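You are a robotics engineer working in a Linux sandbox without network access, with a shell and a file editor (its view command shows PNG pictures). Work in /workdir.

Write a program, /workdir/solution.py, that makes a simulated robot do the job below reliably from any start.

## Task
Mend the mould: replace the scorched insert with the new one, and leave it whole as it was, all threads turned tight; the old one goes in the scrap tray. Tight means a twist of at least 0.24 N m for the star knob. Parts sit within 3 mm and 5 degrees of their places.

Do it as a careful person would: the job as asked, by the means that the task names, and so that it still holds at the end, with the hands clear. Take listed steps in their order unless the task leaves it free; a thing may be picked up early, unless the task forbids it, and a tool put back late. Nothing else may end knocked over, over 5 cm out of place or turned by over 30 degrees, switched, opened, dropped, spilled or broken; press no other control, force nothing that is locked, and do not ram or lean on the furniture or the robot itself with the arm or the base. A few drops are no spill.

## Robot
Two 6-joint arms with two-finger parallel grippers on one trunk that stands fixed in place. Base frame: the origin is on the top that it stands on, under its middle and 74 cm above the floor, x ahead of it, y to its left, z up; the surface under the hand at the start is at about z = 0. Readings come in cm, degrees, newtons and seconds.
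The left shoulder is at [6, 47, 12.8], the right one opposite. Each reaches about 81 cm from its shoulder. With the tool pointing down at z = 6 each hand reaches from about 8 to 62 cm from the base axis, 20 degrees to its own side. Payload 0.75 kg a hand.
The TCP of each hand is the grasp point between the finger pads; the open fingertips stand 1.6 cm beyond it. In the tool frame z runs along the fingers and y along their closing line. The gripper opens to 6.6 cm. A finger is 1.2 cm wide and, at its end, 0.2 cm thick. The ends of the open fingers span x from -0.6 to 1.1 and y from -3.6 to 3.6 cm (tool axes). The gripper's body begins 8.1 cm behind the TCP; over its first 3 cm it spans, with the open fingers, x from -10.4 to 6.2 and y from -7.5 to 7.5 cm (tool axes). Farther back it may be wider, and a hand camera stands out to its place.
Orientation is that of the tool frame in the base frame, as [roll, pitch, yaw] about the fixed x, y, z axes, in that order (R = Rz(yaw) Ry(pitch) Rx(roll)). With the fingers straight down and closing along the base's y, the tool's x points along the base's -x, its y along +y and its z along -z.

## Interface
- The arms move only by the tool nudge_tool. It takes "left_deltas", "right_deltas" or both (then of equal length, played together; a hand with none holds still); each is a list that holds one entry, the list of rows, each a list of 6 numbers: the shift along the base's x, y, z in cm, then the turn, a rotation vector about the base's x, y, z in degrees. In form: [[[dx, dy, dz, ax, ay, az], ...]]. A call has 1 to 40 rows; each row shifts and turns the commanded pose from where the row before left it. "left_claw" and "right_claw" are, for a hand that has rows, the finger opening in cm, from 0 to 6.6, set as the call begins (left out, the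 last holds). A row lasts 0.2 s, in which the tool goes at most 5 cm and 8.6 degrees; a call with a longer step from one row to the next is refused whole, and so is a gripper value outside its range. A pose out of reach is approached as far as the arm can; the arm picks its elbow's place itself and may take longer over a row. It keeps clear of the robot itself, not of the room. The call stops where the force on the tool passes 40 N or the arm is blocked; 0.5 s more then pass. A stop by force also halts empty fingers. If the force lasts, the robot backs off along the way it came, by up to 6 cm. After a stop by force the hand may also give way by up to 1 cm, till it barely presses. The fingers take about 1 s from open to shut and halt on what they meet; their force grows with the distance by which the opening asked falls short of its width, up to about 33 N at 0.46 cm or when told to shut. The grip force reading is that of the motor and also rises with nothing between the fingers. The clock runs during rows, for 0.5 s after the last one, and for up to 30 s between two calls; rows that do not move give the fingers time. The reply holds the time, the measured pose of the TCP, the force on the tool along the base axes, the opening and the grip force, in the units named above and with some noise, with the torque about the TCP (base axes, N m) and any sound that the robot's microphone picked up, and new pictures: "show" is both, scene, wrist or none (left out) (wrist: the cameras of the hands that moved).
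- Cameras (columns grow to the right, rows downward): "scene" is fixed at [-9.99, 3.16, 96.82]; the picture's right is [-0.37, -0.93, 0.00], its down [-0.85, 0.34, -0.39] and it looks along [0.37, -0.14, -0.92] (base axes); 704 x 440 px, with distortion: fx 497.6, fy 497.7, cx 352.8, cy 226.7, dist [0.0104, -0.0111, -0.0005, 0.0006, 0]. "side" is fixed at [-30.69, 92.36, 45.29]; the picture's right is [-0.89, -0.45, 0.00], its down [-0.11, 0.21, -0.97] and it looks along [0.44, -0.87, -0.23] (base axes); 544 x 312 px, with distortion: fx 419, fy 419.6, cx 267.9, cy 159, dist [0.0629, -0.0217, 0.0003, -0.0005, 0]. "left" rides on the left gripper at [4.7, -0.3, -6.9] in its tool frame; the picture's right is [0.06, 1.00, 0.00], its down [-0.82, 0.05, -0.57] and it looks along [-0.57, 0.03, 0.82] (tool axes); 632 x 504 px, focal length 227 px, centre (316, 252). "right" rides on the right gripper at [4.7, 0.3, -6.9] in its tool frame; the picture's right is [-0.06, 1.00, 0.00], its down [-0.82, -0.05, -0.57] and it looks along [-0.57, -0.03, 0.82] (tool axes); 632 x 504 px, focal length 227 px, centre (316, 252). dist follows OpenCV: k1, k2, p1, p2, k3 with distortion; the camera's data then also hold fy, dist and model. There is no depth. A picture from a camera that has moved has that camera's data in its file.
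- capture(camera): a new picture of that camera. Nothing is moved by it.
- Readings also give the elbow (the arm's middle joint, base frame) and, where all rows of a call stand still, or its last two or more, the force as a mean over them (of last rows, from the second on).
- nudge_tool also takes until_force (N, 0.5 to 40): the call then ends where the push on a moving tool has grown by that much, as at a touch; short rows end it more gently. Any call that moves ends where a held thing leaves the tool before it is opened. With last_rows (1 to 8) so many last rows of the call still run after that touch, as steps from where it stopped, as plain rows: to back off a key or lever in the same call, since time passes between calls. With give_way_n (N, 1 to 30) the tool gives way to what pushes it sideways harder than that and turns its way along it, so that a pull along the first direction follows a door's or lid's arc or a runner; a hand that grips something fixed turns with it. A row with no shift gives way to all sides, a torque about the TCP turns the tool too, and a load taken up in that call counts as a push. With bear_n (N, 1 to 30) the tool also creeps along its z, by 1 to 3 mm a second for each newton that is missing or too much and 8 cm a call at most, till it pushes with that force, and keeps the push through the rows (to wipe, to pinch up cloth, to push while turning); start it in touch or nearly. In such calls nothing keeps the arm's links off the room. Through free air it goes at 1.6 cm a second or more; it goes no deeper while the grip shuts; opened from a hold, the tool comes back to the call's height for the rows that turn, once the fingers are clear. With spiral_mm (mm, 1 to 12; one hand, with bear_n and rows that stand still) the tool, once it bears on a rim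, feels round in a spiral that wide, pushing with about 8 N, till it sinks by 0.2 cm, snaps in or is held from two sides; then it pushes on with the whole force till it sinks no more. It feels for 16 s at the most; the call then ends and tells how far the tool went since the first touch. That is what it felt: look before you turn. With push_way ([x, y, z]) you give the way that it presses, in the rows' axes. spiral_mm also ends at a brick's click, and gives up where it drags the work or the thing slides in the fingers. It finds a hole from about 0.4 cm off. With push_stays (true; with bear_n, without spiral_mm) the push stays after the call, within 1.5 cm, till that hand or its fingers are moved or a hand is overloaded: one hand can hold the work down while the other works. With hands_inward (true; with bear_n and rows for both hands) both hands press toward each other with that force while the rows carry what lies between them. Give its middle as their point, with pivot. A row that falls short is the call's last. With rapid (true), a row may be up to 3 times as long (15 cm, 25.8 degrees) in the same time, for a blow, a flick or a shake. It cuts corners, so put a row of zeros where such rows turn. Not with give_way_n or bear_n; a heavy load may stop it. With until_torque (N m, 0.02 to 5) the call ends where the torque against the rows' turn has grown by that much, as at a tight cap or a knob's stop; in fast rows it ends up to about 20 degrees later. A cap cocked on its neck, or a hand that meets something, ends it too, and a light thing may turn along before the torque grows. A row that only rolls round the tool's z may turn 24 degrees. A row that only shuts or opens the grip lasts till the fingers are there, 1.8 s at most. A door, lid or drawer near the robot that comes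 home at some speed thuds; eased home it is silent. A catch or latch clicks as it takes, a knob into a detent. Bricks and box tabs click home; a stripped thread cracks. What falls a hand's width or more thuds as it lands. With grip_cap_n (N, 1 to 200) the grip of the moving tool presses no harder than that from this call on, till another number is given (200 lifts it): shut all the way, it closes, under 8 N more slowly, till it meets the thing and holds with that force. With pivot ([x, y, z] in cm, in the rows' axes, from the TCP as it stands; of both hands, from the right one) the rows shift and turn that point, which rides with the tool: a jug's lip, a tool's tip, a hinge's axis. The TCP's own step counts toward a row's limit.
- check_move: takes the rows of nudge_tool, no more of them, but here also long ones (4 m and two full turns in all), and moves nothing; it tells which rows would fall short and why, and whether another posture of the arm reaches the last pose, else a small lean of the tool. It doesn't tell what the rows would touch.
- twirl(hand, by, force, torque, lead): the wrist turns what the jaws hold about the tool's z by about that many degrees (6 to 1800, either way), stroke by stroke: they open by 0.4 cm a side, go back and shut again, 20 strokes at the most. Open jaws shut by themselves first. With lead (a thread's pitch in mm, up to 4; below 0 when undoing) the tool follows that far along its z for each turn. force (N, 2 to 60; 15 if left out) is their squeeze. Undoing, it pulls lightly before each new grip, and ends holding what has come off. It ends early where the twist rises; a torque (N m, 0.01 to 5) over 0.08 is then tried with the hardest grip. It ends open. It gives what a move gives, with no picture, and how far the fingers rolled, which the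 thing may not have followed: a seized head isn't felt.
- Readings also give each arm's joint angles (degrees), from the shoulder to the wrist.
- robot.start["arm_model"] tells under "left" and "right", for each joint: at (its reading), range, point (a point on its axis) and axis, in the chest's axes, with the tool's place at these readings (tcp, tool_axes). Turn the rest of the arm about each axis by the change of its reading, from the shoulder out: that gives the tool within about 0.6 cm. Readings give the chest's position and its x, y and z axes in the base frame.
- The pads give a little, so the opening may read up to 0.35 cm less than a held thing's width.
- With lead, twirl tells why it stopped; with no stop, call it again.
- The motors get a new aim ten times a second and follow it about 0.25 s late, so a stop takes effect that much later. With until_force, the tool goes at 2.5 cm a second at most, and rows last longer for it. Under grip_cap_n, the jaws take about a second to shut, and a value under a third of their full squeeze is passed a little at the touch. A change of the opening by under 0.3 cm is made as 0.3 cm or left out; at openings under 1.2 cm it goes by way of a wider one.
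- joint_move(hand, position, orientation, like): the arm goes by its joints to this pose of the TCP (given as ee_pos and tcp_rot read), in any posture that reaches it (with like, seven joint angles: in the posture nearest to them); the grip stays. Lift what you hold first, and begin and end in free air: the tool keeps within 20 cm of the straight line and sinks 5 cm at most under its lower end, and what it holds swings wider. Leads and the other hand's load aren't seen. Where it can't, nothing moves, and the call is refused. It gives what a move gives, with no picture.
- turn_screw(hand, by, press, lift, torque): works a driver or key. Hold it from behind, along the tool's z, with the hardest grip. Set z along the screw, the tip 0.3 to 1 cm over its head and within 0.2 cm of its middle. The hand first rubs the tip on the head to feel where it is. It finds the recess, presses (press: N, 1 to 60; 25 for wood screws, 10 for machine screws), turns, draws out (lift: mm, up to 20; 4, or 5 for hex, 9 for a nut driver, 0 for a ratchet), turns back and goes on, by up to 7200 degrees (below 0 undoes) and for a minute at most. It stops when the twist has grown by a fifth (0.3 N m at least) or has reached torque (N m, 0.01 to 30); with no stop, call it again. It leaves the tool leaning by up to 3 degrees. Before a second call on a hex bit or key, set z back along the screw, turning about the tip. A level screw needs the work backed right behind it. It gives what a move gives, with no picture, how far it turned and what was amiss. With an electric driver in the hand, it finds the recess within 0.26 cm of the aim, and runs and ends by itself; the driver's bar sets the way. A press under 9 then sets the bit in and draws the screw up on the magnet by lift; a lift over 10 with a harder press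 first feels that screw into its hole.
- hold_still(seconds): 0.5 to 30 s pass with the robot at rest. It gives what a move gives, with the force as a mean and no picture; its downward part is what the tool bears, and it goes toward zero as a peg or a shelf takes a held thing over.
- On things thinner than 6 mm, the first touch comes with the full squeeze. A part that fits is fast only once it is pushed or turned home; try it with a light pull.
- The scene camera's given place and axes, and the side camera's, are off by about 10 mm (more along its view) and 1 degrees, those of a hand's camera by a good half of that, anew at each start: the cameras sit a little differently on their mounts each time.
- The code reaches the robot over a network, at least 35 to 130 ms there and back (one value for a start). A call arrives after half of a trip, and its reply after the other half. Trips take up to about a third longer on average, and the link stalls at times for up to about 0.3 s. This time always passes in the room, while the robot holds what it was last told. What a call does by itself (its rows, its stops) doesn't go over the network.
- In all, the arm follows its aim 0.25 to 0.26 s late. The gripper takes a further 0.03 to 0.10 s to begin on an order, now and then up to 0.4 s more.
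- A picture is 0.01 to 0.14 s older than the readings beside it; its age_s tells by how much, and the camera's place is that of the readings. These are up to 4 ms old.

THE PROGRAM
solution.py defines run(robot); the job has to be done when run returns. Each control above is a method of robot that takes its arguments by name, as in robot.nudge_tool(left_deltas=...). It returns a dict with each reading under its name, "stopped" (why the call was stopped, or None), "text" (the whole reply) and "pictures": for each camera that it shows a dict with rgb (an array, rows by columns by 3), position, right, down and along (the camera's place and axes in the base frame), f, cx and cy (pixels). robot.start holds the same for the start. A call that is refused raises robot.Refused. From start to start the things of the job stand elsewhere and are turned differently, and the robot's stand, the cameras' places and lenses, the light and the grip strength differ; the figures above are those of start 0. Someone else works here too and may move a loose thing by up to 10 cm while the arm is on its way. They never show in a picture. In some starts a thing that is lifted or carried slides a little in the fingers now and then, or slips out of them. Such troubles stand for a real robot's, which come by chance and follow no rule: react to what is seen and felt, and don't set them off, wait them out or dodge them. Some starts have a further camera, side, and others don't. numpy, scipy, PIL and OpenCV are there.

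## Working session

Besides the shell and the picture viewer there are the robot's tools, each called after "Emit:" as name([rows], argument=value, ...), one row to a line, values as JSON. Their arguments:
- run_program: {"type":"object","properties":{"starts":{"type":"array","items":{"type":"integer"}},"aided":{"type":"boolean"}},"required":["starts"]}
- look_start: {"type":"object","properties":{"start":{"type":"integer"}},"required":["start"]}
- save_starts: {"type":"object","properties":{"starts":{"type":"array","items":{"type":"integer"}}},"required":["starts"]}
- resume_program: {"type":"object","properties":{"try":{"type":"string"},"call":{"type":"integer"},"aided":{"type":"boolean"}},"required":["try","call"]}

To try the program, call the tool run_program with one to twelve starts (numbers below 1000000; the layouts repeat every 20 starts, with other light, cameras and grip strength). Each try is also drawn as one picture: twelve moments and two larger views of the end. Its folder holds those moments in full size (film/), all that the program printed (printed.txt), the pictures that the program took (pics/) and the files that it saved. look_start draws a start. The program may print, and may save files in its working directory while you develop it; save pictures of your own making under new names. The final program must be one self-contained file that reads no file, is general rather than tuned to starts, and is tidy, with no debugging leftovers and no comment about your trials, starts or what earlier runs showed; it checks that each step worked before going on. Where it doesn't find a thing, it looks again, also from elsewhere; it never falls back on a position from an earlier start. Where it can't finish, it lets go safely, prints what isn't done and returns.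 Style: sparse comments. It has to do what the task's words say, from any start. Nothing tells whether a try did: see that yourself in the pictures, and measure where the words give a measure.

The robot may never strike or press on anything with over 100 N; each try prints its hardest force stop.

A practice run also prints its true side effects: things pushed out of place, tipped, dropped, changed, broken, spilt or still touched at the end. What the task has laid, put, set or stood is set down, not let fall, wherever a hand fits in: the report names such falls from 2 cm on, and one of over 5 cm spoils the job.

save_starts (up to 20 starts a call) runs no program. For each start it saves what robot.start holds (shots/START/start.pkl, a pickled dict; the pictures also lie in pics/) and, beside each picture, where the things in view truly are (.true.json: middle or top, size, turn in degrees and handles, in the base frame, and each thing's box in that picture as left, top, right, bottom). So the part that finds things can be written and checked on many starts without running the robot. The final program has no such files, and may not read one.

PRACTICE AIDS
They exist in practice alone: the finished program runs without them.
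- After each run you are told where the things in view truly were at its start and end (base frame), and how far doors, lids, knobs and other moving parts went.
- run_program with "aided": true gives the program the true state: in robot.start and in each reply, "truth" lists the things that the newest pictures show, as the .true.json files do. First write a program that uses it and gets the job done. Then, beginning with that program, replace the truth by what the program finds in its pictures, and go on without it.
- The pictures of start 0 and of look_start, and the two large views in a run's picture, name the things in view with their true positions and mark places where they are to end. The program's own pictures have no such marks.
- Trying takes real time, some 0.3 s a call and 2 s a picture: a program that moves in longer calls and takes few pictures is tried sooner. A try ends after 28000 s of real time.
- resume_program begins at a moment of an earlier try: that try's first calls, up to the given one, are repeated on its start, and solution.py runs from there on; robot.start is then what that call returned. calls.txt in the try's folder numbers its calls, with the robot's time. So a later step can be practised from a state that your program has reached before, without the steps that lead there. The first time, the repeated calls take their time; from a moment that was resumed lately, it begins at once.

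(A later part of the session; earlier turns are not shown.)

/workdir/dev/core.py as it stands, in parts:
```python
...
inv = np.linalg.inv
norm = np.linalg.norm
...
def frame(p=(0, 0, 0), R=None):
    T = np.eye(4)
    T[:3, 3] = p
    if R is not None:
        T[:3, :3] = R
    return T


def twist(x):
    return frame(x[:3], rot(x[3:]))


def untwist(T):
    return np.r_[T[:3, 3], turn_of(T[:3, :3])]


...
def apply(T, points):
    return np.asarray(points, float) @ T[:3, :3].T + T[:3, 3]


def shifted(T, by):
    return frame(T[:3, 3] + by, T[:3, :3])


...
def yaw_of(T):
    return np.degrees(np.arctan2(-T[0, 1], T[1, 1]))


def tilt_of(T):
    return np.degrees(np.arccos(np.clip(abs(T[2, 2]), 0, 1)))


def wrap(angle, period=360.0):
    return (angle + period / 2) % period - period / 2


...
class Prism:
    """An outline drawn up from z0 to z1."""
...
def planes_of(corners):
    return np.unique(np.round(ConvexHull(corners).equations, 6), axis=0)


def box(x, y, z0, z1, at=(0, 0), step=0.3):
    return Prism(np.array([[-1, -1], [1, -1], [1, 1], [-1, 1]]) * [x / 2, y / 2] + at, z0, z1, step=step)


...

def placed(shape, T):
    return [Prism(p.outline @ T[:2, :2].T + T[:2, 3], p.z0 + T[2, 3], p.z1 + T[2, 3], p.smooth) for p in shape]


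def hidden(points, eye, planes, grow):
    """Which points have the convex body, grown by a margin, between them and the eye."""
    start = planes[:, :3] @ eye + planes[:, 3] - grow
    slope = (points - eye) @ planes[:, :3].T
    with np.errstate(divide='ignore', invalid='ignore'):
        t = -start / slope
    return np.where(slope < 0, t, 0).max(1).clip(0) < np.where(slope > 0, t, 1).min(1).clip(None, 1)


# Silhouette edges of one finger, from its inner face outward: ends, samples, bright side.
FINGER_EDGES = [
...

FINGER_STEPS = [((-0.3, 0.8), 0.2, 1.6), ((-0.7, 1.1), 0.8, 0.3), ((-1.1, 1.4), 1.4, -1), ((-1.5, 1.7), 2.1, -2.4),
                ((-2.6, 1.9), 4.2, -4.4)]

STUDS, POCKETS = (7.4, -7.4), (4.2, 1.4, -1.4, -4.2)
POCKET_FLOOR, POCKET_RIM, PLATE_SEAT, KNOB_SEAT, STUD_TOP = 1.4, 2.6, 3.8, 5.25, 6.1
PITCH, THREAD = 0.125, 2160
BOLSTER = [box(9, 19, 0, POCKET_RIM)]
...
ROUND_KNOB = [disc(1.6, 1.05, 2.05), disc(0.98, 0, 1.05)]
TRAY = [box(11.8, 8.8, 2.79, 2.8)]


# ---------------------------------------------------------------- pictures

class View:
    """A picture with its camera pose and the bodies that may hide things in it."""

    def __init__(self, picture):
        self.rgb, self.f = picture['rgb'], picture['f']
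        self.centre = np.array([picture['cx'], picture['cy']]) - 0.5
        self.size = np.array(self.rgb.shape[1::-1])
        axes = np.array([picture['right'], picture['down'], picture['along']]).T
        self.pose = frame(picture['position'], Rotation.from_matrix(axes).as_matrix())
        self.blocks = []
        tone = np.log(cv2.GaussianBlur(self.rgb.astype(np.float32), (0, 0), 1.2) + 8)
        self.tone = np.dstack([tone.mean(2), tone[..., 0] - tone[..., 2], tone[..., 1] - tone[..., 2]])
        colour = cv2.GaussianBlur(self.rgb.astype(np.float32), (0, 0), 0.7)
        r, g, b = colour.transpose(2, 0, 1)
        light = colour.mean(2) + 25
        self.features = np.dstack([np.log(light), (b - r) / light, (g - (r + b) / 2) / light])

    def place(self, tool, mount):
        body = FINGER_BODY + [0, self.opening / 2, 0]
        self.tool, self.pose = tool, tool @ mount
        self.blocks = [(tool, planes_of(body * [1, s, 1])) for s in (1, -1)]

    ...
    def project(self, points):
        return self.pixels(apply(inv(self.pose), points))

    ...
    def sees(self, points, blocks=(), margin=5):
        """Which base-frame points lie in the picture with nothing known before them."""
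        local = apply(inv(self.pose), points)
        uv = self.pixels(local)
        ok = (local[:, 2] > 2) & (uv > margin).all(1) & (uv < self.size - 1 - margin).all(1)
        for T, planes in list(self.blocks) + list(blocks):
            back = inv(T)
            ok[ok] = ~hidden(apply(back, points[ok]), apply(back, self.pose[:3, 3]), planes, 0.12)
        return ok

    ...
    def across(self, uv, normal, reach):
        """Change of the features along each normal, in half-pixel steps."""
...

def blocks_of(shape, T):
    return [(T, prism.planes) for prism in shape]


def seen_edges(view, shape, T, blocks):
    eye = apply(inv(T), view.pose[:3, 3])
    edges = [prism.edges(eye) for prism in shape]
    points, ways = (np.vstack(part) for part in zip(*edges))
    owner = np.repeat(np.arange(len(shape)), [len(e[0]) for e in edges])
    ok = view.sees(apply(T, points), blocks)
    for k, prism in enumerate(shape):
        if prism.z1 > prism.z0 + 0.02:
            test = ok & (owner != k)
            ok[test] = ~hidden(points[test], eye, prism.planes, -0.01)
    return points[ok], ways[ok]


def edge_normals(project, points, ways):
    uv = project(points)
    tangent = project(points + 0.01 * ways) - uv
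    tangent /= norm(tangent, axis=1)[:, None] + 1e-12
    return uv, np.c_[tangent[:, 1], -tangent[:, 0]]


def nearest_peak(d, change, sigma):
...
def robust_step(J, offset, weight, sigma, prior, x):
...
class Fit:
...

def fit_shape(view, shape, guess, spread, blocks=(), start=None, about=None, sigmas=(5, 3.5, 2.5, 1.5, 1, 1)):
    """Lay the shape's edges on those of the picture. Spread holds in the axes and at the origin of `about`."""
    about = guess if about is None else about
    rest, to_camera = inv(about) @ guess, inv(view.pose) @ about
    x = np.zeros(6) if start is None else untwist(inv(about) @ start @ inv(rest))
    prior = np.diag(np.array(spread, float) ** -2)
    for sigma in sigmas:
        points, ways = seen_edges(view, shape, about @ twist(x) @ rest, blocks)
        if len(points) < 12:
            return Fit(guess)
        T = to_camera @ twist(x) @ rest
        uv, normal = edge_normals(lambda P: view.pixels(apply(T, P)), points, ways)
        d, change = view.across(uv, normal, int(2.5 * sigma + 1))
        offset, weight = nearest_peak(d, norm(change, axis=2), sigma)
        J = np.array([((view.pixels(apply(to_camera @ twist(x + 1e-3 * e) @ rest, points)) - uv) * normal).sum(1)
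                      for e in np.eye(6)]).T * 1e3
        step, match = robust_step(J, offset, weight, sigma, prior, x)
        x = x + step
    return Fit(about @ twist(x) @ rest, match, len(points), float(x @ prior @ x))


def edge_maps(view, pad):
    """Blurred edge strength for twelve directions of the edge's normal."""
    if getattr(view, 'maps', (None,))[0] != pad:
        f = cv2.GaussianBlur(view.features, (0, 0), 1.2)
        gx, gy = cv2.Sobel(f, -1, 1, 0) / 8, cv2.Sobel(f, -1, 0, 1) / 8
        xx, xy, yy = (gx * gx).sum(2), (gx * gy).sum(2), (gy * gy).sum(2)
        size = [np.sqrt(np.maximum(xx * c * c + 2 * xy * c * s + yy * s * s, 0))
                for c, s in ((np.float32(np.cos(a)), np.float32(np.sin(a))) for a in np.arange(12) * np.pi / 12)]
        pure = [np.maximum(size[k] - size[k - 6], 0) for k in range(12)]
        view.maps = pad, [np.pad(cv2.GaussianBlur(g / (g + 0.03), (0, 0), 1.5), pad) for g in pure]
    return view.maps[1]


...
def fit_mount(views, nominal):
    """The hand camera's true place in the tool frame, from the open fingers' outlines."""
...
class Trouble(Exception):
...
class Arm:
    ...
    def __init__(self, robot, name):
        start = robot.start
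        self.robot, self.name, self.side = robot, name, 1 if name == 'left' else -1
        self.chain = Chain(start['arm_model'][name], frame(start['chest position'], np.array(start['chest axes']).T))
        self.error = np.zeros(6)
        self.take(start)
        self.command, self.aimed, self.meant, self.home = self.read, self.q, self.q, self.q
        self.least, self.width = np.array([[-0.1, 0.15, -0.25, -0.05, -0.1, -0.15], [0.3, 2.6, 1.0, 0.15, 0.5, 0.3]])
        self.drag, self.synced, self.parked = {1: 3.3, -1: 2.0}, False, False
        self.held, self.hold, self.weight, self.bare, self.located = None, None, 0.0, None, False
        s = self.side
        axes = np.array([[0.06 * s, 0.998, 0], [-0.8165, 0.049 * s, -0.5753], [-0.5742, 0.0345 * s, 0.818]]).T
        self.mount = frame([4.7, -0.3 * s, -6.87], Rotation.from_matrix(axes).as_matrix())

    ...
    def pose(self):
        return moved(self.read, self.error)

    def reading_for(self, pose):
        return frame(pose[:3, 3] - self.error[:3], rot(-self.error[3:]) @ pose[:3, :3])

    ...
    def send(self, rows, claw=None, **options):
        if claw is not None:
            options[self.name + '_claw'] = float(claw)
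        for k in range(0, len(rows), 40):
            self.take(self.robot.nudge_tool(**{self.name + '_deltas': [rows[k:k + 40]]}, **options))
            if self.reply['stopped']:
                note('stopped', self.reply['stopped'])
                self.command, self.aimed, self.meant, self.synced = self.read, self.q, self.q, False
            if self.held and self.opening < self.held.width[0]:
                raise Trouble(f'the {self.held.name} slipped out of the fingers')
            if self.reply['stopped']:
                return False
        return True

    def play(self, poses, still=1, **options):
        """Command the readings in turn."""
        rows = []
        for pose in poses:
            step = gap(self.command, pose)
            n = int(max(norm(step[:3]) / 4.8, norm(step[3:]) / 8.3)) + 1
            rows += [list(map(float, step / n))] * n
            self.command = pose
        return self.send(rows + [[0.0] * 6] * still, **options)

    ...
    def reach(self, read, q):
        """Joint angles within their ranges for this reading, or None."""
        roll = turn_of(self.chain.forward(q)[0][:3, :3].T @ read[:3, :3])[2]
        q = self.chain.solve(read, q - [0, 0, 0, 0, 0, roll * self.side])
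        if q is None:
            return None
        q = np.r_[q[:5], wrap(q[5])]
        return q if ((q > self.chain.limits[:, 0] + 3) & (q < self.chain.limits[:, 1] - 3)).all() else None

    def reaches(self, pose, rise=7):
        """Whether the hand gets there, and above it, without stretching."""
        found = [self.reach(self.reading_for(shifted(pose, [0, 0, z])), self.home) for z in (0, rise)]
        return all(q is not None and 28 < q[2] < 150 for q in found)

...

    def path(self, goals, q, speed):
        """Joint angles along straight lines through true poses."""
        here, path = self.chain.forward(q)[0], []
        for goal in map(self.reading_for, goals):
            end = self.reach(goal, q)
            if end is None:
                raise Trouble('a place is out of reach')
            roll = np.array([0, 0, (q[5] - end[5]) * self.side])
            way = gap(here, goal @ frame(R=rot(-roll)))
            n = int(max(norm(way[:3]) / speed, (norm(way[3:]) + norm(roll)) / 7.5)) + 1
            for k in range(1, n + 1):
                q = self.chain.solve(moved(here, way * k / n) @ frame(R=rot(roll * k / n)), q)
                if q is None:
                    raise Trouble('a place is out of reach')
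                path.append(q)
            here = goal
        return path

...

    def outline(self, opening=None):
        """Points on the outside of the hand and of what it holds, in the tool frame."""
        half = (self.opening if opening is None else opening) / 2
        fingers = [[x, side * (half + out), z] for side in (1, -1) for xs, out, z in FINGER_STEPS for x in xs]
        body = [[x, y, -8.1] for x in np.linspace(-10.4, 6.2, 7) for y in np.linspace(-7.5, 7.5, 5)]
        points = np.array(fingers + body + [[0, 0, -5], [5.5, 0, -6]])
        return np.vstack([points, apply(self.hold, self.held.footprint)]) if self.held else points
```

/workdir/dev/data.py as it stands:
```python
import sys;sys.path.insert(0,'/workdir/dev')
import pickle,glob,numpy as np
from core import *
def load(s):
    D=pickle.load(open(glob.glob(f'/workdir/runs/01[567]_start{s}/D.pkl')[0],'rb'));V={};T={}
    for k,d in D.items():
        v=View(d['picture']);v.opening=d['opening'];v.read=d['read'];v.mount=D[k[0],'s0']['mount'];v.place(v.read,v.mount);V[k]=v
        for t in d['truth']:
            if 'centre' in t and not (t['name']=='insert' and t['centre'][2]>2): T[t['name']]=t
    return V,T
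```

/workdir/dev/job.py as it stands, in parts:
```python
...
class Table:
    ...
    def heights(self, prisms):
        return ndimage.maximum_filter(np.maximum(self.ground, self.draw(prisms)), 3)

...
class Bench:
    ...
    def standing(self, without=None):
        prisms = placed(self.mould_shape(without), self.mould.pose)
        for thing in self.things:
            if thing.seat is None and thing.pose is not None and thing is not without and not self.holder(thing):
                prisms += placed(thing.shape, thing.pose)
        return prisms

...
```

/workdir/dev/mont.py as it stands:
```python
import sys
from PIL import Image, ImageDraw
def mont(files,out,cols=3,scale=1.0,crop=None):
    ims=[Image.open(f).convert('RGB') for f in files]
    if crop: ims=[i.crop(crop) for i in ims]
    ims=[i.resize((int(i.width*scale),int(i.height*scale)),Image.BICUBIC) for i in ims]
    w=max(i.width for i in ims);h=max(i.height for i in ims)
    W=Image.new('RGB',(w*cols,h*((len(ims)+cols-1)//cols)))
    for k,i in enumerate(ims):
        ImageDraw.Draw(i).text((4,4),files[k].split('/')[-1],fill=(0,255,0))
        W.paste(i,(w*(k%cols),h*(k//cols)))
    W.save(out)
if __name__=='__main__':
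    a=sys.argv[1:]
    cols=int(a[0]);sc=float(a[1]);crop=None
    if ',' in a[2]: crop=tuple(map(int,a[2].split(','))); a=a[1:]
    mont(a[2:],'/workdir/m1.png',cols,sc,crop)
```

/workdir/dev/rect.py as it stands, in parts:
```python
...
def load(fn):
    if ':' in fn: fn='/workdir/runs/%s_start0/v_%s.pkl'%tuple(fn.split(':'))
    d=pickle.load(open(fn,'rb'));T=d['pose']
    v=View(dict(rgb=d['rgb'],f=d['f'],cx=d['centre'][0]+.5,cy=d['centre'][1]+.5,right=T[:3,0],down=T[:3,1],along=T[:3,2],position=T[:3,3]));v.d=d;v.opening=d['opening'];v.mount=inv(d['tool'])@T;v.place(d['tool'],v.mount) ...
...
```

```bash
cd /workdir; python3 - <<'E'
import sys;sys.path.insert(0,'dev')
from core import *
import glob,pickle,re
for d in sorted(glob.glob('runs/020*')):
    L=open(d+'/log.txt').read().split('\n');step=0;out=[]
    for l in L:
        w=l.split()
        if len(w)>3 and w[2]=='=====': step=int(w[3]);first=True
        if len(w)>5 and w[2]=='inspect' and w[4]=='star' and first:
            p=pickle.load(open(d+'/v/%04d_inspect.pkl'%int(w[0]),'rb'));h=inv(p['tool'])@p['fits'][0];first=False
            out.append('s%d x%.2f z%.2f ph%3.0f o%.2f |'%(step,h[0,3],h[2,3],wrap(yaw_of(p['fits'][0])-yaw_of(p['tool']),60),p['opening']))
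        if len(w)>3 and w[2]=='started': out.append('[st %s %s]'%(w[4],w[-1]))
    print(d[-2:],*out)
E
grep -h tighten runs/020*/log.txt | cut -c1-260
```

```text
61 s1 x0.21 z2.16 ph-25 o3.16 | s2 x-0.34 z2.17 ph 17 o3.07 |
62 s1 x0.18 z1.89 ph 23 o2.95 | s2 x-0.25 z2.05 ph 10 o2.99 | s8 x0.04 z2.31 ph -8 o3.20 | [st 3.17 5.86] s9 x-0.04 z2.26 ph -1 o3.06 | [st 2.99 6.04] [st 2.99 6.07] [st 2.99 6.03]
63 s1 x0.18 z2.05 ph 24 o2.96 | s2 x0.04 z2.32 ph  4 o3.00 |
64 s1 x-0.14 z2.55 ph 25 o3.00 | s2 x0.02 z2.25 ph  2 o3.04 | s8 x-0.02 z2.34 ph  0 o3.19 | [st 3.19 5.98] s9 x-0.02 z2.17 ph  0 o3.08 | [st 2.96 6.04]
65 s1 x0.22 z2.14 ph  1 o3.22 | s2 x-0.25 z2.71 ph 17 o3.06 | s8 x0.01 z2.15 ph  1 o3.07 | [st 2.98 5.95] s9 x-0.02 z2.21 ph  1 o3.07 | [st 3.07 6.23] [st 2.99 6.03]
66 s1 x0.05 z2.14 ph 15 o3.08 | s2 x-0.31 z2.45 ph 13 o3.01 | s8 x-0.01 z2.31 ph -0 o3.08 | [st 3.04 6.05] s9 x0.06 z2.45 ph -1 o3.06 | [st 2.99 6.04]
67 s1 x0.06 z2.04 ph 29 o3.07 | s2 x0.07 z2.27 ph 21 o3.16 | s8 x-0.06 z2.25 ph -0 o3.22 | [st 3.22 5.99] s9 x-0.08 z2.17 ph  0 o3.07 | [st 2.99 5.85]
68 s1 x-0.10 z2.75 ph 16 o3.04 | s2 x0.14 z2.42 ph 22 o3.19 |
69 s1 x-0.05 z2.06 ph 27 o3.01 | s2 x-0.32 z2.18 ph  9 o2.99 | s8 x-0.02 z2.30 ph -0 o3.20 | [st 3.20 6.06] s9 x0.00 z2.16 ph -0 o3.08 | [st 2.99 5.97]
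70 s1 x-0.18 z2.11 ph 16 o3.03 | s2 x-0.05 z2.82 ph 19 o3.13 |
71 s1 x0.04 z2.17 ph 14 o3.10 | s2 x-0.15 z1.98 ph 16 o3.08 | s8 x-0.03 z2.16 ph -0 o3.21 | [st 3.21 5.90] s9 x0.09 z2.50 ph -1 o3.08 | [st 2.98 5.99]
72 s1 x-0.27 z2.30 ph 21 o2.99 | s2 x-0.31 z1.94 ph  4 o2.99 | s8 x0.00 z2.26 ph  0 o3.20 | [st 3.17 5.97] s9 x0.02 z2.34 ph  0 o3.20 | [st 3.20 5.99]
 540   856 tighten right 478 -0.02 2.99 [0.03, 0.06, 0.08, 0.11, 0.1, 0.06, 0.11, 0.14, 0.12, 0.03, 0.01, 0.1, 0.07, 0.07, 0.08, 0.06, 0.08, 0.07, 0.03, 0.07, 0.03, 0.02, 0.06, 0.05, 0.11, 0.04, 0.09, 0.09, 0.07, 0.07, 0.08, 0.05, 0.08, 0.07, 0.04, 0.06, 0.06,
 576   898 tighten left 190 0.01 3.20 [0.04, 0.03, 0.02, 0.05, 0.07, 0.08, 0.07, 0.06, 0.06, 0.07, 0.09, 0.03, 0.09, 0.07, 0.07, 0.07, 0.05, 0.1, 0.07, 0.1, 0.08, 0.2]
 606   936 tighten right 64 0.01 3.17 [0.13, 0.16, 0.18, 0.2, 0.17, 0.25, 0.22, 0.24, 0.27, 0.28, 0.29, 0.31, 0.34, 0.37, 0.34, 0.43]
 627   964 tighten left 4 0.04 3.13 [0.61]
 645   991 tighten right 16 0.04 2.95 [0.19, 0.39, 0.4, 0.45]
 473   773 tighten right 268 0.02 2.96 [0.08, 0.05, 0.1, 0.06, 0.03, 0.01, 0.03, 0.05, 0.08, 0.05, 0.06, 0.03, 0.07, 0.06, 0.02, 0.09, 0.06, 0.05, 0.08, 0.07, 0.04, 0.07, 0.07, 0.05, 0.08, 0.09, 0.16, 0.25]
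 509   816 tighten left 196 0.04 3.08 [0.05, 0.05, 0.07, 0.05, 0.11, 0.1, 0.11, 0.16, 0.1, 0.07, 0.14, 0.09, 0.1, 0.09, 0.06, 0.09, 0.12, 0.13, 0.08, 0.09, 0.1, 0.27]
 539   853 tighten right 52 0.06 3.19 [0.23, 0.23, 0.26, 0.27, 0.29, 0.29, 0.31, 0.34, 0.33, 0.38, 0.4, 0.44, 0.48]
 554   876 tighten left 4 0.05 3.19 [0.51]
 571   903 tighten right 4 0.03 3.12 [0.48]
 477   766 tighten right 244 0.02 3.06 [0.07, 0.09, 0.11, 0.01, 0.06, 0.02, 0.07, 0.07, 0.07, 0.09, 0.07, 0.1, 0.04, 0.08, 0.06, 0.09, 0.08, 0.12, 0.09, 0.1, 0.1, 0.06, 0.14, 0.08, 0.11, 0.09, 0.1, 0.12, 0.16, 0.11, 0.15, 0.15, 0.16, 0.21]
 520   815 tighten left 158 0.00 3.17 [0.03, 0.07, 0.05, 0.05, 0.05, 0.06, 0.04, 0.07, 0.07, 0.07, 0.05, 0.06, 0.05, 0.08, 0.08, 0.08, 0.1, 0.09, 0.07, 0.07, 0.11, 0.14, 0.16]
 542   844 tighten right 12 0.00 2.99 [0.31, 0.34, 0.4]
 567   877 tighten left 40 0.03 2.98 [0.18, 0.21, 0.22, 0.27, 0.32, 0.31, 0.37, 0.35, 0.41, 0.46]
 584   902 tighten right 12 -0.02 2.98 [0.23, 0.32, 0.59]
 503   806 tighten right 264 0.04 3.21 [0.06, 0.07, 0.07, 0.06, 0.05, 0.14, 0.06, 0.04, 0.09, 0.1, 0.05, 0.08, 0.09, 0.05, 0.03, 0.08, 0.05, 0.04, 0.04, 0.01, 0.0, 0.04, 0.03, 0.11, 0.13, 0.15, 0.16, 0.19, 0.19, 0.21]
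 534   843 tighten left 158 0.05 3.21 [0.06, 0.03, 0.1, 0.05, 0.09, 0.07, 0.1, 0.05, 0.11, 0.02, 0.1, 0.08, 0.07, 0.13, 0.1, 0.18, 0.2]
 550   867 tighten right 8 0.01 2.97 [0.39, 0.43]
 572   898 tighten left 24 0.00 2.97 [0.19, 0.25, 0.29, 0.3, 0.38, 0.42]
 589   924 tighten right 8 0.01 2.97 [0.3, 0.46]
 448   714 tighten right 234 0.02 3.16 [0.09, 0.1, 0.03, 0.01, 0.05, 0.08, 0.05, 0.05, 0.07, 0.04, 0.07, 0.09, 0.06, 0.03, 0.09, 0.07, 0.02, 0.03, 0.1, 0.08, 0.12, 0.07, 0.07, 0.07, 0.05, 0.13, 0.37]
 512   784 tighten left 320 0.01 3.13 [0.07, 0.05, 0.06, 0.05, 0.07, 0.08, 0.0, 0.06, 0.04, 0.04, 0.05, 0.12, -0.01, 0.03, 0.05, 0.03, 0.02, 0.04, 0.07, 0.08, 0.07, 0.09, 0.03, 0.03, 0.03, 0.02, 0.1, 0.1, 0.09, 0.07, 0.04, 0.05, 0.05, 0.09, 0.07, 0.05, 0.06, 0
 529   808 tighten right 4 0.03 3.02 [0.49]
 564   850 tighten left 64 -0.03 2.99 [0.13, 0.1, 0.11, 0.1, 0.14, 0.2, 0.16, 0.18, 0.2, 0.23, 0.25, 0.28, 0.31, 0.31, 0.35, 0.4]
 580   872 tighten right 4 -0.01 3.02 [0.74]
 467   740 tighten right 258 0.03 3.19 [0.05, 0.05, 0.05, 0.07, 0.07, 0.06, 0.08, 0.07, 0.08, 0.06, 0.05, 0.05, 0.02, 0.11, 0.05, 0.07, 0.07, 0.06, 0.09, 0.1, 0.08, 0.08, 0.07, 0.08, 0.15, 0.09, 0.22]
 499   777 tighten left 156 0.04 3.08 [0.08, 0.05, 0.09, 0.06, 0.04, 0.06, 0.04, 0.03, 0.08, 0.04, 0.08, 0.05, 0.14, 0.1, 0.13, 0.18, 0.15, 0.2]
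 520   805 tighten right 12 0.01 2.99 [0.29, 0.38, 0.45]
 545   837 tighten left 32 0.03 3.20 [0.23, 0.26, 0.29, 0.34, 0.31, 0.38, 0.41, 0.44]
 562   863 tighten right 12 0.01 2.99 [0.24, 0.31, 0.48]
 480   791 tighten right 226 0.01 3.17 [0.05, 0.1, 0.1, 0.04, 0.06, 0.06, 0.1, 0.08, 0.08, 0.07, 0.12, 0.09, 0.11, 0.1, 0.08, 0.1, 0.1, 0.1, 0.08, 0.11, 0.12, 0.09, 0.09, 0.1, 0.07, 0.08, 0.08, 0.13, 0.09, 0.08, 0.12, 0.07, 0.12, 0.09, 0.07, 0.09, 0.12, 0.1, 0
 514   833 tighten left 200 0.05 3.14 [0.09, 0.06, 0.04, 0.05, 0.06, 0.1, 0.06, 0.08, 0.06, 0.06, 0.07, 0.09, 0.07, 0.02, 0.02, 0.07, 0.08, 0.04, 0.1, 0.21]
 549   877 tighten right 72 -0.01 2.96 [0.12, 0.15, 0.17, 0.2, 0.23, 0.2, 0.23, 0.29, 0.27, 0.29, 0.27, 0.25, 0.23, 0.07, 0.3, 0.36, 0.31, 0.44]
 564   898 tighten left 4 0.03 3.17 [0.57]
 582   927 tighten right 16 0.03 3.14 [0.39, 0.4, 0.42, 0.44]
 458   730 tighten right 236 -0.00 2.99 [0.05, 0.05, 0.05, 0.07, 0.02, 0.05, 0.06, 0.04, 0.06, 0.08, 0.09, 0.08, 0.06, 0.07, 0.05, 0.06, 0.03, 0.08, 0.03, 0.04, 0.08, 0.07, 0.08, 0.08, 0.08, 0.07, 0.04, 0.04, 0.08, 0.05, 0.13, 0.19]
 545   823 tighten left 426 0.02 2.99 [0.07, 0.03, -0.01, 0.04, 0.03, 0.06, 0.04, 0.03, 0.0, 0.07, -0.01, 0.08, 0.03, 0.04, 0.05, 0.03, 0.0, 0.04, 0.1, 0.08, 0.04, 0.04, 0.05, 0.05, 0.04, 0.04, 0.06, 0.11, 0.1, 0.09, 0.03, 0.04, 0.07, 0.05, 0.08, 0.05, 0.09, 0
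 577   860 tighten right 76 0.07 2.99 [0.17, 0.15, 0.13, 0.17, 0.23, 0.18, 0.22, 0.25, 0.29, 0.3, 0.32, 0.35, 0.38, 0.39, 0.4, 0.39, 0.43, 0.45, 0.49]
 594   883 tighten left 4 0.03 3.06 [0.75]
 613   910 tighten right 4 0.04 3.10 [0.55]
```

```bash
cd /workdir; python3 - <<'E'
import glob,re,numpy as np
def nums(s): return [float(x) for x in re.findall(r'-?\d+\.?\d*(?:e-?\d+)?',s)]
for d in sorted(glob.glob('runs/020*')):
    L=open(d+'/log.txt').read().split('\n');last={};out=[]
    for l in L:
        w=l.split()
        if len(w)>3 and w[2] in('insert','scrap'): last[w[2]]=np.array(nums(l[l.index('['):])[:2])
        if len(w)>5 and w[2]=='sight' and '[' in l:
            key=w[4] if w[4]!='star' else w[3];p=np.array(nums(l[l.index('['):])[:2])
            if key in last and np.linalg.norm(p-last[key])>.5: out.append('%s %s %.1f'%(w[0],key,np.linalg.norm(p-last[key])))
            last[key]=p
    print(d[-2:],out)
E
cat dev/t2.py; python3 - <<'E'
import sys;sys.path.insert(0,'/workdir/dev')
import pickle,drive,glob
from job import *
ims=[]
for s in (61,63,62,65,69,71):
    J=pickle.load(open(glob.glob('/workdir/runs/020_start%d/ck3*'%s)[0],'rb'))
    h=J.table.heights(J.standing());im=cv2.applyColorMap((np.sqrt(h/27)*255).astype(np.uint8),cv2.COLORMAP_JET)
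    im=cv2.resize(im,None,fx=3,fy=3,interpolation=0)
    for a in J.arms: cv2.circle(im,(int((a.chain.points[1,1]+46)*6),int((a.chain.points[1,0]+4)*6)),53*6,(255,255,255))
    ims.append(im[::-1,::-1])
cv2.imwrite('/workdir/m1.png',np.vstack([np.hstack(ims[:3]),np.hstack(ims[3:])]))
print(J.arms[0].chain.limits,J.arms[0].chain.points)
E
```

```text
61 []
62 ['252 insert 8.2', '255 insert 0.6']
63 []
64 ['380 left 25.8']
65 []
66 ['406 right 8.9']
67 []
68 []
69 ['220 scrap 0.8', '236 insert 0.6', '317 left 0.6']
70 []
71 ['218 scrap 0.6', '321 left 6.8']
72 []
import sys;sys.path.insert(0,'/workdir/dev')
import data,dbg,time,pickle,core
from job import *
class R: pass
ims=[]
for s in range(40+int(sys.argv[1]),60,2):
    V,T=data.load(s);r=R();r.start=pickle.load(open('/workdir/shots/%d/start.pkl'%(s-40),'rb'));J=Job(r);t=time.time()
    G=grid(np.arange(4, 24), np.arange(-30, 31));views=[]
    for a in J.arms:
        a.mount=V[a.name,'s0'].mount;a.bare=np.nanmedian(V[a.name,'s0'].tones(G),(0,1))
        for k in V:
            if k[0]==a.name: V[k].arm=a
        views+=[V[a.name,'s1'],V[a.name,'s0']]
    J.mould.shape=J.mould_shape();places = grid(np.arange(8, 44), np.arange(-20, 21)).reshape(-1, 3)
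    fits=[search(view, J.mould, places, spread=(1, 1, 1, 4, 4, 4)) for view in views];fit=max(fits, key=lambda f: f.match * f.count)
    c=T['mould top plate']['centre'];J.mould.pose=upright(*fit.pose[:2,3],0,wrap(yaw_of(fit.pose),180));o=[s,[round(f.match,2) for f in fits],J.mould.pose[:2,3]-c[:2]]
    yaw=yaw_of(J.mould.pose)
    for a in J.arms:
        a.read=V[a.name,'m0'].read;o.append(J.locate(a,V[a.name,'m0']))
    J.find=lambda th:print('FIND',th.name)
    J.anchor(views,-yaw)
    for th in (J.tray,J.new):
        if th.pose is not None: o+=[th.name,(th.pose[:2,3]-J.mould.pose[:2,3])-(np.array(T[th.name]['centre'][:2])-c[:2]),round(wrap(yaw_of(th.pose)-T[th.name]['yaw']+90*(th is J.tray),180),1)]
    im=cv2.applyColorMap((np.sqrt(J.table.heights(J.standing())/27)*255).astype(np.uint8),cv2.COLORMAP_VIRIDIS)[::-1,::-1,::-1]
    ims.append((s,cv2.resize(im,None,fx=2,fy=2,interpolation=0)));print(*o,'%.0fs'%(time.time()-t),flush=True)
    for a in J.arms: a.reply=None;a.robot=None
    J.find=None;pickle.dump(J,open('/tmp/J%d.pkl'%s,'wb'))
pickle.dump(ims,open('/tmp/ims%s.pkl'%sys.argv[1],'wb'))
[[-175.  175.]
 [-104.   70.]
 [   2.  178.]
 [-175.  175.]
 [-105.  126.]
 [-175.  175.]] [[ 5.97 47.    8.01]
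 [ 5.97 47.   12.81]
 [13.45 37.81 41.01]
 [26.05 22.3  41.99]
 [32.35 14.55 42.49]
 [32.27 14.65 32.01]]
```

View /workdir/m1.png

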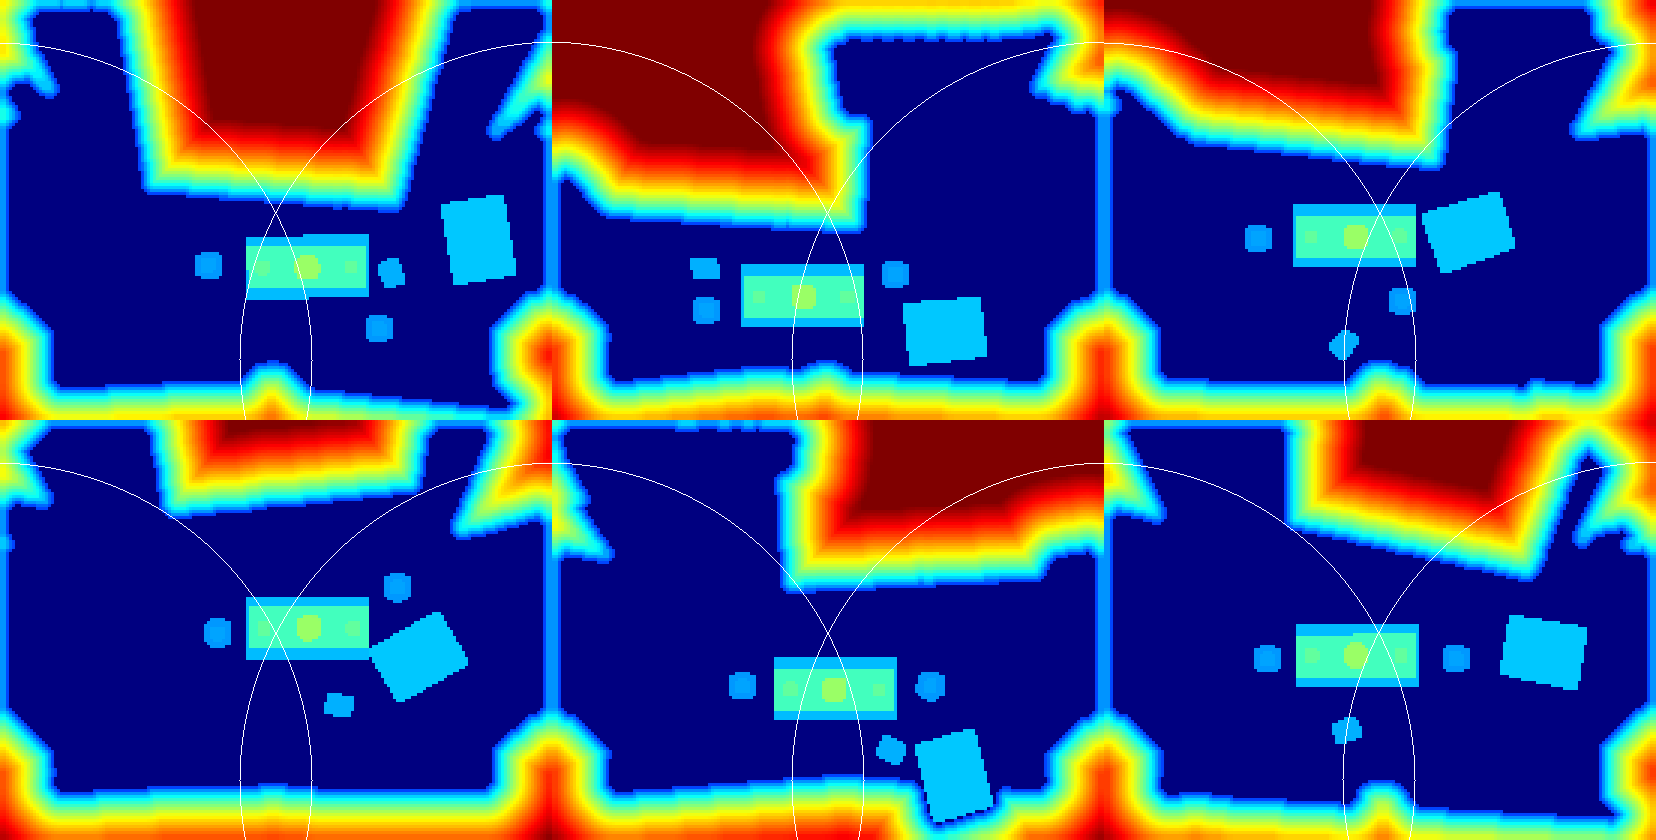

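```bash
cd /workdir; for s in 64 66 71; do echo == $s; grep -A1 'sight.*star' runs/020_start$s/log.txt | grep -v '^--' | paste - - | awk '{print $1,$4,$7,$8,$9,$(NF-15),$(NF-14),$(NF-13)}' ; done; grep -B3 -A8 '^ 321 .*sight' runs/020_start71/log.txt | cut -c1-150;  sed -n 317,323p runs/020_start71/calls.txt
```

```text
== 64
94 left [ 12.4 20.03 -0.05] true [12.6,
159 right [ 27.54 -1.15 -0.05] true [27.6,
323 left [ 12.35 19.88 0.05] true [12.6,
325 left [ 12.47 19.88 ] true [12.6,
327 left [ 12.57 19.92 0.03] true [12.6,
380 left [ 27.62 -1.04 -0.15] true [27.6,
382 left [ 27.64 -1.04 -0.18] true [27.6,
384 left [27.65 -1.01 0.11 -0.06] true [27.6,
== 66
96 left [ 26.02 19.93 0.02] true [26.1,
163 right [ 15.46 -2.42 true [15.5, -3.2,
345 left [ 25.99 19.84 true [26.1, 19.3,
347 left [ 25.97 19.77 true [26.1, 19.3,
349 left [ 26.01 19.74 true [26.1, 19.3,
404 right [ 15.39 -2.48 -0.07] true [15.5,
406 right [13.55 6.22 0.3 -0.25] true [13.8,
408 right [ 13.59 6.42 -0.01] true [13.8,
410 right [ 13.58 6.34 -0.04] true [13.8,
412 right [ 13.61 6.29 -0.01] true [13.8,
== 71
97 left [ 25.96 18.52 -0.07] true [25.7,
158 right [ 25.99 -12.95 true [25.8, -12.6,
319 left [ 26.05 18.4 true [25.7, 18.6,
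321 left [19.57 20.36 0.18 true [19.2, 20.6,
323 left [ 19.57 20.33 true [19.2, 20.6,
325 left [ 19.56 20.31 true [19.2, 20.6,
327 left [ 19.59 20.32 true [19.2, 20.6,
377 right [ 26.12 -13.08 true [25.8, -12.6,
379 right [ 26.04 -13.04 true [25.8, -12.6,
381 right [ 26. -12.98 true [25.8, -12.6,
 319   542 sight left star knob [  26.05   18.4     0.07    0.11   -0.09 -120.37] 0.56 74
      true-fit [-0.19 -0.09 -0.02] true [25.7, 18.6, 1.2] yaw -91.00 tilt 0 fit tilt 0.12 mould [26.2  4. ] -0.00
 320   544 settled left 1 [-0.09  0.07 -0.36  0.61  0.31  0.04]
 321   545 sight left star knob [19.57 20.36  0.18  0.06 -0.03 59.27] 0.47 45
      true-fit [-0.23 -0.09 -0.13] true [19.2, 20.6, 1.2] yaw -91.00 tilt 0 fit tilt 0.06 mould [26.2  4. ] -0.00
 321   545 travel left [26.13 18.35  5.66] [19.57 20.36  9.35] yaw -0.73 z 5.66 0 [5.66 6.16 6.66 7.16]
 323   548 sight left star knob [  19.57   20.33    0.08    0.07   -0.04 -120.4 ] 0.57 74
      true-fit [-0.23 -0.06 -0.03] true [19.2, 20.6, 1.2] yaw -91.00 tilt 0 fit tilt 0.07 mould [26.2  4. ] -0.00
 324   549 settled left 1 [ 0.09  0.07 -0.14  0.31  0.22 -0.29]
 325   550 sight left star knob [  19.56   20.31    0.12    0.06    0.03 -120.23] 0.50 92
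      true-fit [-0.22 -0.04 -0.07] true [19.2, 20.6, 1.2] yaw -91.00 tilt 0 fit tilt 0.06 mould [26.2  4. ] -0.00
 325   550 settled left 0 [ 0.09  0.04 -0.05  0.31  0.22 -0.13]
317 539.1 s nudge_tool
318 541.6 s nudge_tool
319 542.4 s nudge_tool
320 543.8 s nudge_tool
321 544.6 s nudge_tool
322 546.7 s nudge_tool
323 547.5 s nudge_tool
```

```bash
cd /workdir; python3 - <<'E'
import sys;sys.path.insert(0,'/workdir/dev')
import pickle,drive,glob
for s in (63,68,70):
    J=pickle.load(open(glob.glob('/workdir/runs/020_start%d/tr*'%s)[0],'rb'))
    for a in J.arms:
        if a.held: print(s,a.name,a.opening,a.pose[:3,3],{k:v for k,v in a.reply.items() if k in('sound','stopped',a.name+'_grip_force')},list(a.reply)[:30] if s==63 else '')
E
ls runs/020_start70/film | tail -3; python3 dev/mont.py 3 0.8 $(ls runs/020_start63/film/* | tail -1) $(ls runs/020_start68/film/* | tail -1) $(ls runs/020_start70/film/* | tail -1); sed -n 378,386p dev/core.py
```

```text
63 left 0.0 [16.3   3.85  9.54] {'stopped': 'stopped in row 3 (left hand): the held thing left the tool; the commanded pose is now the measured one', 'left_grip_force': 22.3} ['stopped', 'text', 'time', 'left_ee_pos', 'left_tcp_rot', 'left_contact_force', 'left_mean force', 'left_moment', 'left_gripper_width', 'left_grip_force', 'left_joint angles', 'left_elbow', 'right_ee_pos', 'right_tcp_rot', 'right_contact_force', 'right_mean force', 'right_moment', 'right_gripper_width', 'right_grip_force', 'right_joint angles', 'right_elbow', "left joints allow a turn about the tool's z of", 'chest position', 'chest axes', 'stopped in row 3 (left hand)', 'truth']
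68 left 0.0 [18.38 -1.1   5.43] {'stopped': 'stopped in row 12 (left hand): the held thing left the tool; the commanded pose is now the measured one', 'left_grip_force': 24.9} 
70 right 0.0 [26.25 -0.37 10.16] {'stopped': 'stopped in row 5 (right hand): the held thing left the tool; the commanded pose is now the measured one', 'right_grip_force': 25.7} 
09_283s.png
10_338s.png
11_388s.png
    contrast = np.clip(light[out[..., 1], out[..., 0]] - light[into[..., 1], into[..., 0]], -0.3, 0.3).mean(1)
    x = np.r_[grid[contrast.argmax()], 0, 0, 0]
    for sigma in (6, 4, 3, 2, 1.5, 1, 1):
        J, offset, weight = [], [], []
        for view in views:
            uv, normal = normals(view, x)
            d, change = view.across(uv, normal, int(2.5 * sigma + 1))
            at, strength = nearest_peak(d, 0.5 * np.maximum(change[..., 0], 0), sigma)
            J.append(np.array([((normals(view, x + 1e-3 * e)[0] - uv) * normal).sum(1) for e in np.eye(6)]).T * 1e3)
```

View /workdir/m1.png

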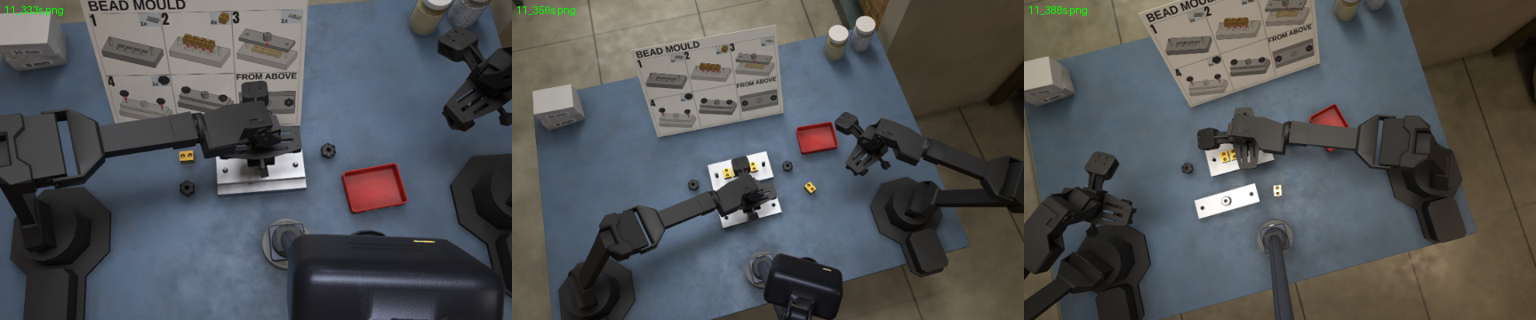

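```bash
cd /workdir; cp dev/core.py dev/core_v1.py; cp dev/job.py dev/job_v1.py; grep -n "def slide_shape" -A32 dev/core.py | tail -16
```

```text
349-
350-def best_fit(view, shape, guess, spread, reach, poses=None, blocks=(), about=None, tries=3):
351-    starts = slide_shape(view, shape, poses or [guess], reach, blocks)[:tries]
352-    return max((fit_shape(view, shape, guess, spread, blocks, start, about) for start in [guess] + starts),
353-               key=lambda fit: fit.score)
354-
355-
356-def fit_mount(views, nominal):
357-    """The hand camera's true place in the tool frame, from the open fingers' outlines."""
358-    spread = np.array([0.6, 0.5, 0.6, 0.3, 0.3, 0.3])
359-    share = np.concatenate([(np.arange(n) + 0.5) / n for _, _, n, _ in FINGER_EDGES])
360-    a, b, _, bright = (np.repeat(part, [e[2] for e in FINGER_EDGES], 0) for part in zip(*FINGER_EDGES))
361-    mirror = np.array([1, -1, 1])
362-    ways = np.vstack([(b - a) * mirror, b - a])
363-
364-    def outline(view):
```

```bash
cd /workdir; python3 - <<'E'
s=open('dev/core_v1.py').read()
def rep(a,b,new):
    global s
    i=s.index(a);j=s.index(b,i);s=s[:i]+new+s[j:]
s=s.replace("np.clip(abs(T[2, 2]), 0, 1)","np.clip(T[2, 2], -1, 1)")
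rep("def placed(shape, T):","def hidden(",'''def placed(shape, T):
    return [Prism(p.outline @ T[:2, :2].T + T[:2, 3], p.z0 + T[2, 3], p.z1 + T[2, 3], p.smooth) for p in shape]


def bodies(shape, T):
    return [(T, prism) for prism in shape]


def distance_to(blocks, points):
    """How far the nearest of the points lies outside all these bodies."""
    return min((apply(inv(T), points) @ prism.planes[:, :3].T + prism.planes[:, 3]).max(1).min() for T, prism in blocks)


''')
rep("def blocks_of(","def seen_edges(","")
s=s.replace("""        self.blocks = [(tool, planes_of(body * [1, s, 1])) for s in (1, -1)]""","""        self.fingers = [(tool, planes_of(body * [1, s, 1])) for s in (1, -1)]""")
s=s.replace("        self.blocks = []\n","").replace("for T, planes in list(self.blocks) + list(blocks):","for T, planes in self.fingers + [(T, prism.planes) for T, prism in blocks]:")
rep("def fit_shape(","def edge_maps(",'''def fit_shape(views, shape, guess, spread, blocks=(), start=None, about=None, sigmas=(5, 3.5, 2.5, 1.5, 1, 1)):
    """Lay the shape's edges on those of the pictures. Spread holds in the axes and at the origin of `about`."""
    about = guess if about is None else about
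    rest = inv(about) @ guess
    x = np.zeros(6) if start is None else untwist(inv(about) @ start @ inv(rest))
    prior = np.diag(np.array(spread, float) ** -2)
    for sigma in sigmas:
        T, *nearby = (about @ twist(x + 1e-3 * e) @ rest for e in np.eye(7, 6, -1))
        parts = []
        for view in views:
            points, ways = seen_edges(view, shape, T, blocks)
            if len(points) >= 12:
                uv, normal = edge_normals(lambda P: view.project(apply(T, P)), points, ways)
                d, change = view.across(uv, normal, int(2.5 * sigma + 1))
                J = np.array([((view.project(apply(N, points)) - uv) * normal).sum(1) for N in nearby]).T * 1e3
                parts.append((J, *nearest_peak(d, norm(change, axis=2), sigma)))
        if not parts:
            return Fit(guess)
        J, offset, weight = map(np.concatenate, zip(*parts))
        step, match = robust_step(J, offset, weight, sigma, prior, x)
        x = x + step
    return Fit(about @ twist(x) @ rest, match, len(J), float(x @ prior @ x))


''')
rep("def edge_maps(","def fit_mount(",'''def edge_maps(view):
    """Blurred edge strength for twelve directions of the edge's normal."""
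    if view.maps is None:
        f = cv2.GaussianBlur(view.features, (0, 0), 1.2)
        gx, gy = cv2.Sobel(f, -1, 1, 0) / 8, cv2.Sobel(f, -1, 0, 1) / 8
        xx, xy, yy = (gx * gx).sum(2), (gx * gy).sum(2), (gy * gy).sum(2)
        size = [np.sqrt(np.maximum(xx * c * c + 2 * xy * c * s + yy * s * s, 0))
                for c, s in ((np.float32(np.cos(a)), np.float32(np.sin(a))) for a in np.arange(12) * np.pi / 12)]
        pure = [np.maximum(size[k] - size[k - 6], 0) for k in range(12)]
        view.maps = [np.pad(cv2.GaussianBlur(g / (g + 0.03), (0, 0), 1.5), SLIDE) for g in pure]
    return view.maps


def edge_scores(view, shape, T, reach, blocks):
    """Edge strength along the shape's outline for each shift of up to `reach` pixels, and the outline's length."""
    points, ways = seen_edges(view, shape, T, blocks)
    uv, normal = edge_normals(lambda P: view.project(apply(T, P)), points, ways)
    bins = np.round(np.arctan2(normal[:, 1], normal[:, 0]) / np.pi * 12).astype(int) % 12
    maps, size = edge_maps(view), 2 * reach + 1
    scores = np.zeros((size, size), np.float32)
    for (u, v), k in zip(np.round(uv).astype(int) + SLIDE - reach, bins):
        scores += maps[k][v:v + size, u:u + size]
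    return scores, len(points)


def slide_shape(view, shape, poses, reach, blocks=()):
    """Slide each pose across the picture to its best place; best first."""
    reach, found = min(int(reach), SLIDE), []
    for T in poses:
        scores, count = edge_scores(view, shape, T, reach, blocks)
        if count >= 12:
            v, u = np.unravel_index(scores.argmax(), scores.shape)
            depth = apply(inv(view.pose) @ T, shape[0].corners.mean(0))[2]
            found.append((scores.max() / count, shifted(T, view.pose[:3, :2] @ [u - reach, v - reach] * depth / view.f)))
    return [T for _, T in sorted(found, key=lambda pair: -pair[0])]


def place_shape(views, shape, poses, centre, offsets, blocks):
    """Shift each pose by the offset that suits all the pictures; best first."""
    shifts = [np.round(view.project(centre + offsets) - view.project(centre)).astype(int).clip(-SLIDE, SLIDE) for view in views]
    found = []
    for T in poses:
        total, length = 0, 30
        for view, shift in zip(views, shifts):
            reach = abs(shift).max()
            scores, count = edge_scores(view, shape, T, reach, blocks)
            total, length = total + scores[shift[:, 1] + reach, shift[:, 0] + reach], length + count
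        found.append((total.max() / length, shifted(T, offsets[total.argmax()])))
    return [T for _, T in sorted(found, key=lambda pair: -pair[0])]


def best_fit(view, shape, guess, spread, reach, poses=None, blocks=(), about=None, tries=3):
    starts = slide_shape(view, shape, poses or [guess], reach, blocks)[:tries]
    return max((fit_shape([view], shape, guess, spread, blocks, start, about) for start in [guess] + starts),
               key=lambda fit: fit.score)


''')
s=s.replace("class View:","SLIDE = 60\n\n\nclass View:").replace("        self.rgb, self.f = picture['rgb'], picture['f']\n","        self.rgb, self.f, self.maps = picture['rgb'], picture['f'], None\n")
s=s.replace("# ---------------------------------------------------------------- pictures\n\nSLIDE","# ---------------------------------------------------------------- pictures\n\nSLIDE")
s=s.replace("""            if self.held and self.opening < self.held.width[0]:
                raise Trouble(f'the {self.held.name} slipped out of the fingers')
""","""            if self.held and self.opening < self.gripped - 0.6:
                raise self.let_go().missing('slipped out of the fingers')
""")
s=s.replace("""    def play(self, poses""","""    def let_go(self):
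        thing = self.held
        thing.pose, self.held, self.weight = self.pose @ self.hold, None, 0.0
        return thing

    def play(self, poses""")
s=s.replace("self.held, self.hold, self.weight, self.bare, self.located = None, None, 0.0, None, False","self.held, self.hold, self.gripped, self.weight, self.bare, self.located = None, None, 0.0, 0.0, None, False")
s=s.replace("""        return q if ((q > self.chain.limits[:, 0] + 3) & (q < self.chain.limits[:, 1] - 3)).all() else None""",
"""        within = ((q > self.chain.limits[:, 0] + 3) & (q < self.chain.limits[:, 1] - 3)).all()
        return q if within and q[4] > 15 and abs(q[3]) < 110 else None""")
rep("    def reaches(","    def path(",'''    def reaches(self, pose, back=7):
        """Whether the hand gets there, and that far back from it, without stretching."""
        found = (self.reach(self.reading_for(pose @ frame([0, 0, -z])), self.home) for z in {0, back})
        return all(q is not None and 28 < q[2] < 150 and q[4] > 25 for q in found)

    def distance(self, pose):
        return norm(pose[:2, 3] - self.chain.points[1, :2])

    def facing(self, pose):
        """The yaw at which the last joint stands in the middle of its range there."""
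        return np.angle(complex(*(pose[:2, 3] - self.chain.points[1, :2])), deg=True)

''')
s=s[:s.index("    def outline(self")].rstrip()+'''

    def outline(self):
        """Points on the outside of the hand and of what it holds, in the tool frame."""
        points = np.vstack([finger_points(self.opening), HAND_BODY])
        return np.vstack([points, apply(self.hold, self.held.points)]) if self.held else points
'''
rep("FINGER_STEPS = ","STUDS, POCKETS",'''# Sections of a finger: z, least and greatest x, thickness.
FINGER_SECTIONS = [(1.6, -0.3, 0.8, 0.2), (0.9, -0.5, 1.0, 0.5), (0.3, -0.7, 1.1, 0.8), (-1, -1.1, 1.4, 1.4),
                   (-2.4, -1.5, 1.7, 2.1), (-3.4, -2, 1.8, 3.1), (-4.4, -2.6, 1.9, 4.2)]
HAND_BODY = np.array([[x, y, z] for z in (-8.1, -11) for x in np.linspace(-10.4, 6.2, 7) for y in np.linspace(-7.5, 7.5, 5)]
                     + [[x, y, z] for z in (-15, -20) for x in (-5, 5) for y in (-5, 5)] + [[0, 0, -5], [5.5, 0, -6]])


def finger_points(opening):
    return np.array([[x, side * (opening / 2 + out), z] for z, x0, x1, thickness in FINGER_SECTIONS
                     for side in (1, -1) for x in (x0, (x0 + x1) / 2, x1) for out in (0, thickness)])


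''')
s=s.replace("""TRAY = [box(11.8, 8.8, 2.79, 2.8)]""","""TRAY_RIM = [box(11.8, 8.8, 2.79, 2.8)]
TRAY = ([box(11.8, 8.8, 0, TRAY_FLOOR)] + [box(11.8, 0.7, 0, 2.8, (0, y)) for y in (-4.05, 4.05)]
        + [box(0.7, 8.8, 0, 2.8, (x, 0)) for x in (-5.55, 5.55)])""").replace("PITCH, THREAD = 0.125, 2160","PITCH, THREAD, TRAY_FLOOR = 0.125, 2160, 0.4")
open('dev/core.py','w').write(s)
E
grep -n "TRAY" dev/core.py; grep -n "Thing('scrap" dev/job_v1.py
```

```text
186:PITCH, THREAD, TRAY_FLOOR = 0.125, 2160, 0.4
195:TRAY_RIM = [box(11.8, 8.8, 2.79, 2.8)]
196:TRAY = ([box(11.8, 8.8, 0, TRAY_FLOOR)] + [box(11.8, 0.7, 0, 2.8, (0, y)) for y in (-4.05, 4.05)]
115:        self.tray = Thing('scrap tray', TRAY, (8.8, 11.8, 2.8), 'red')
```

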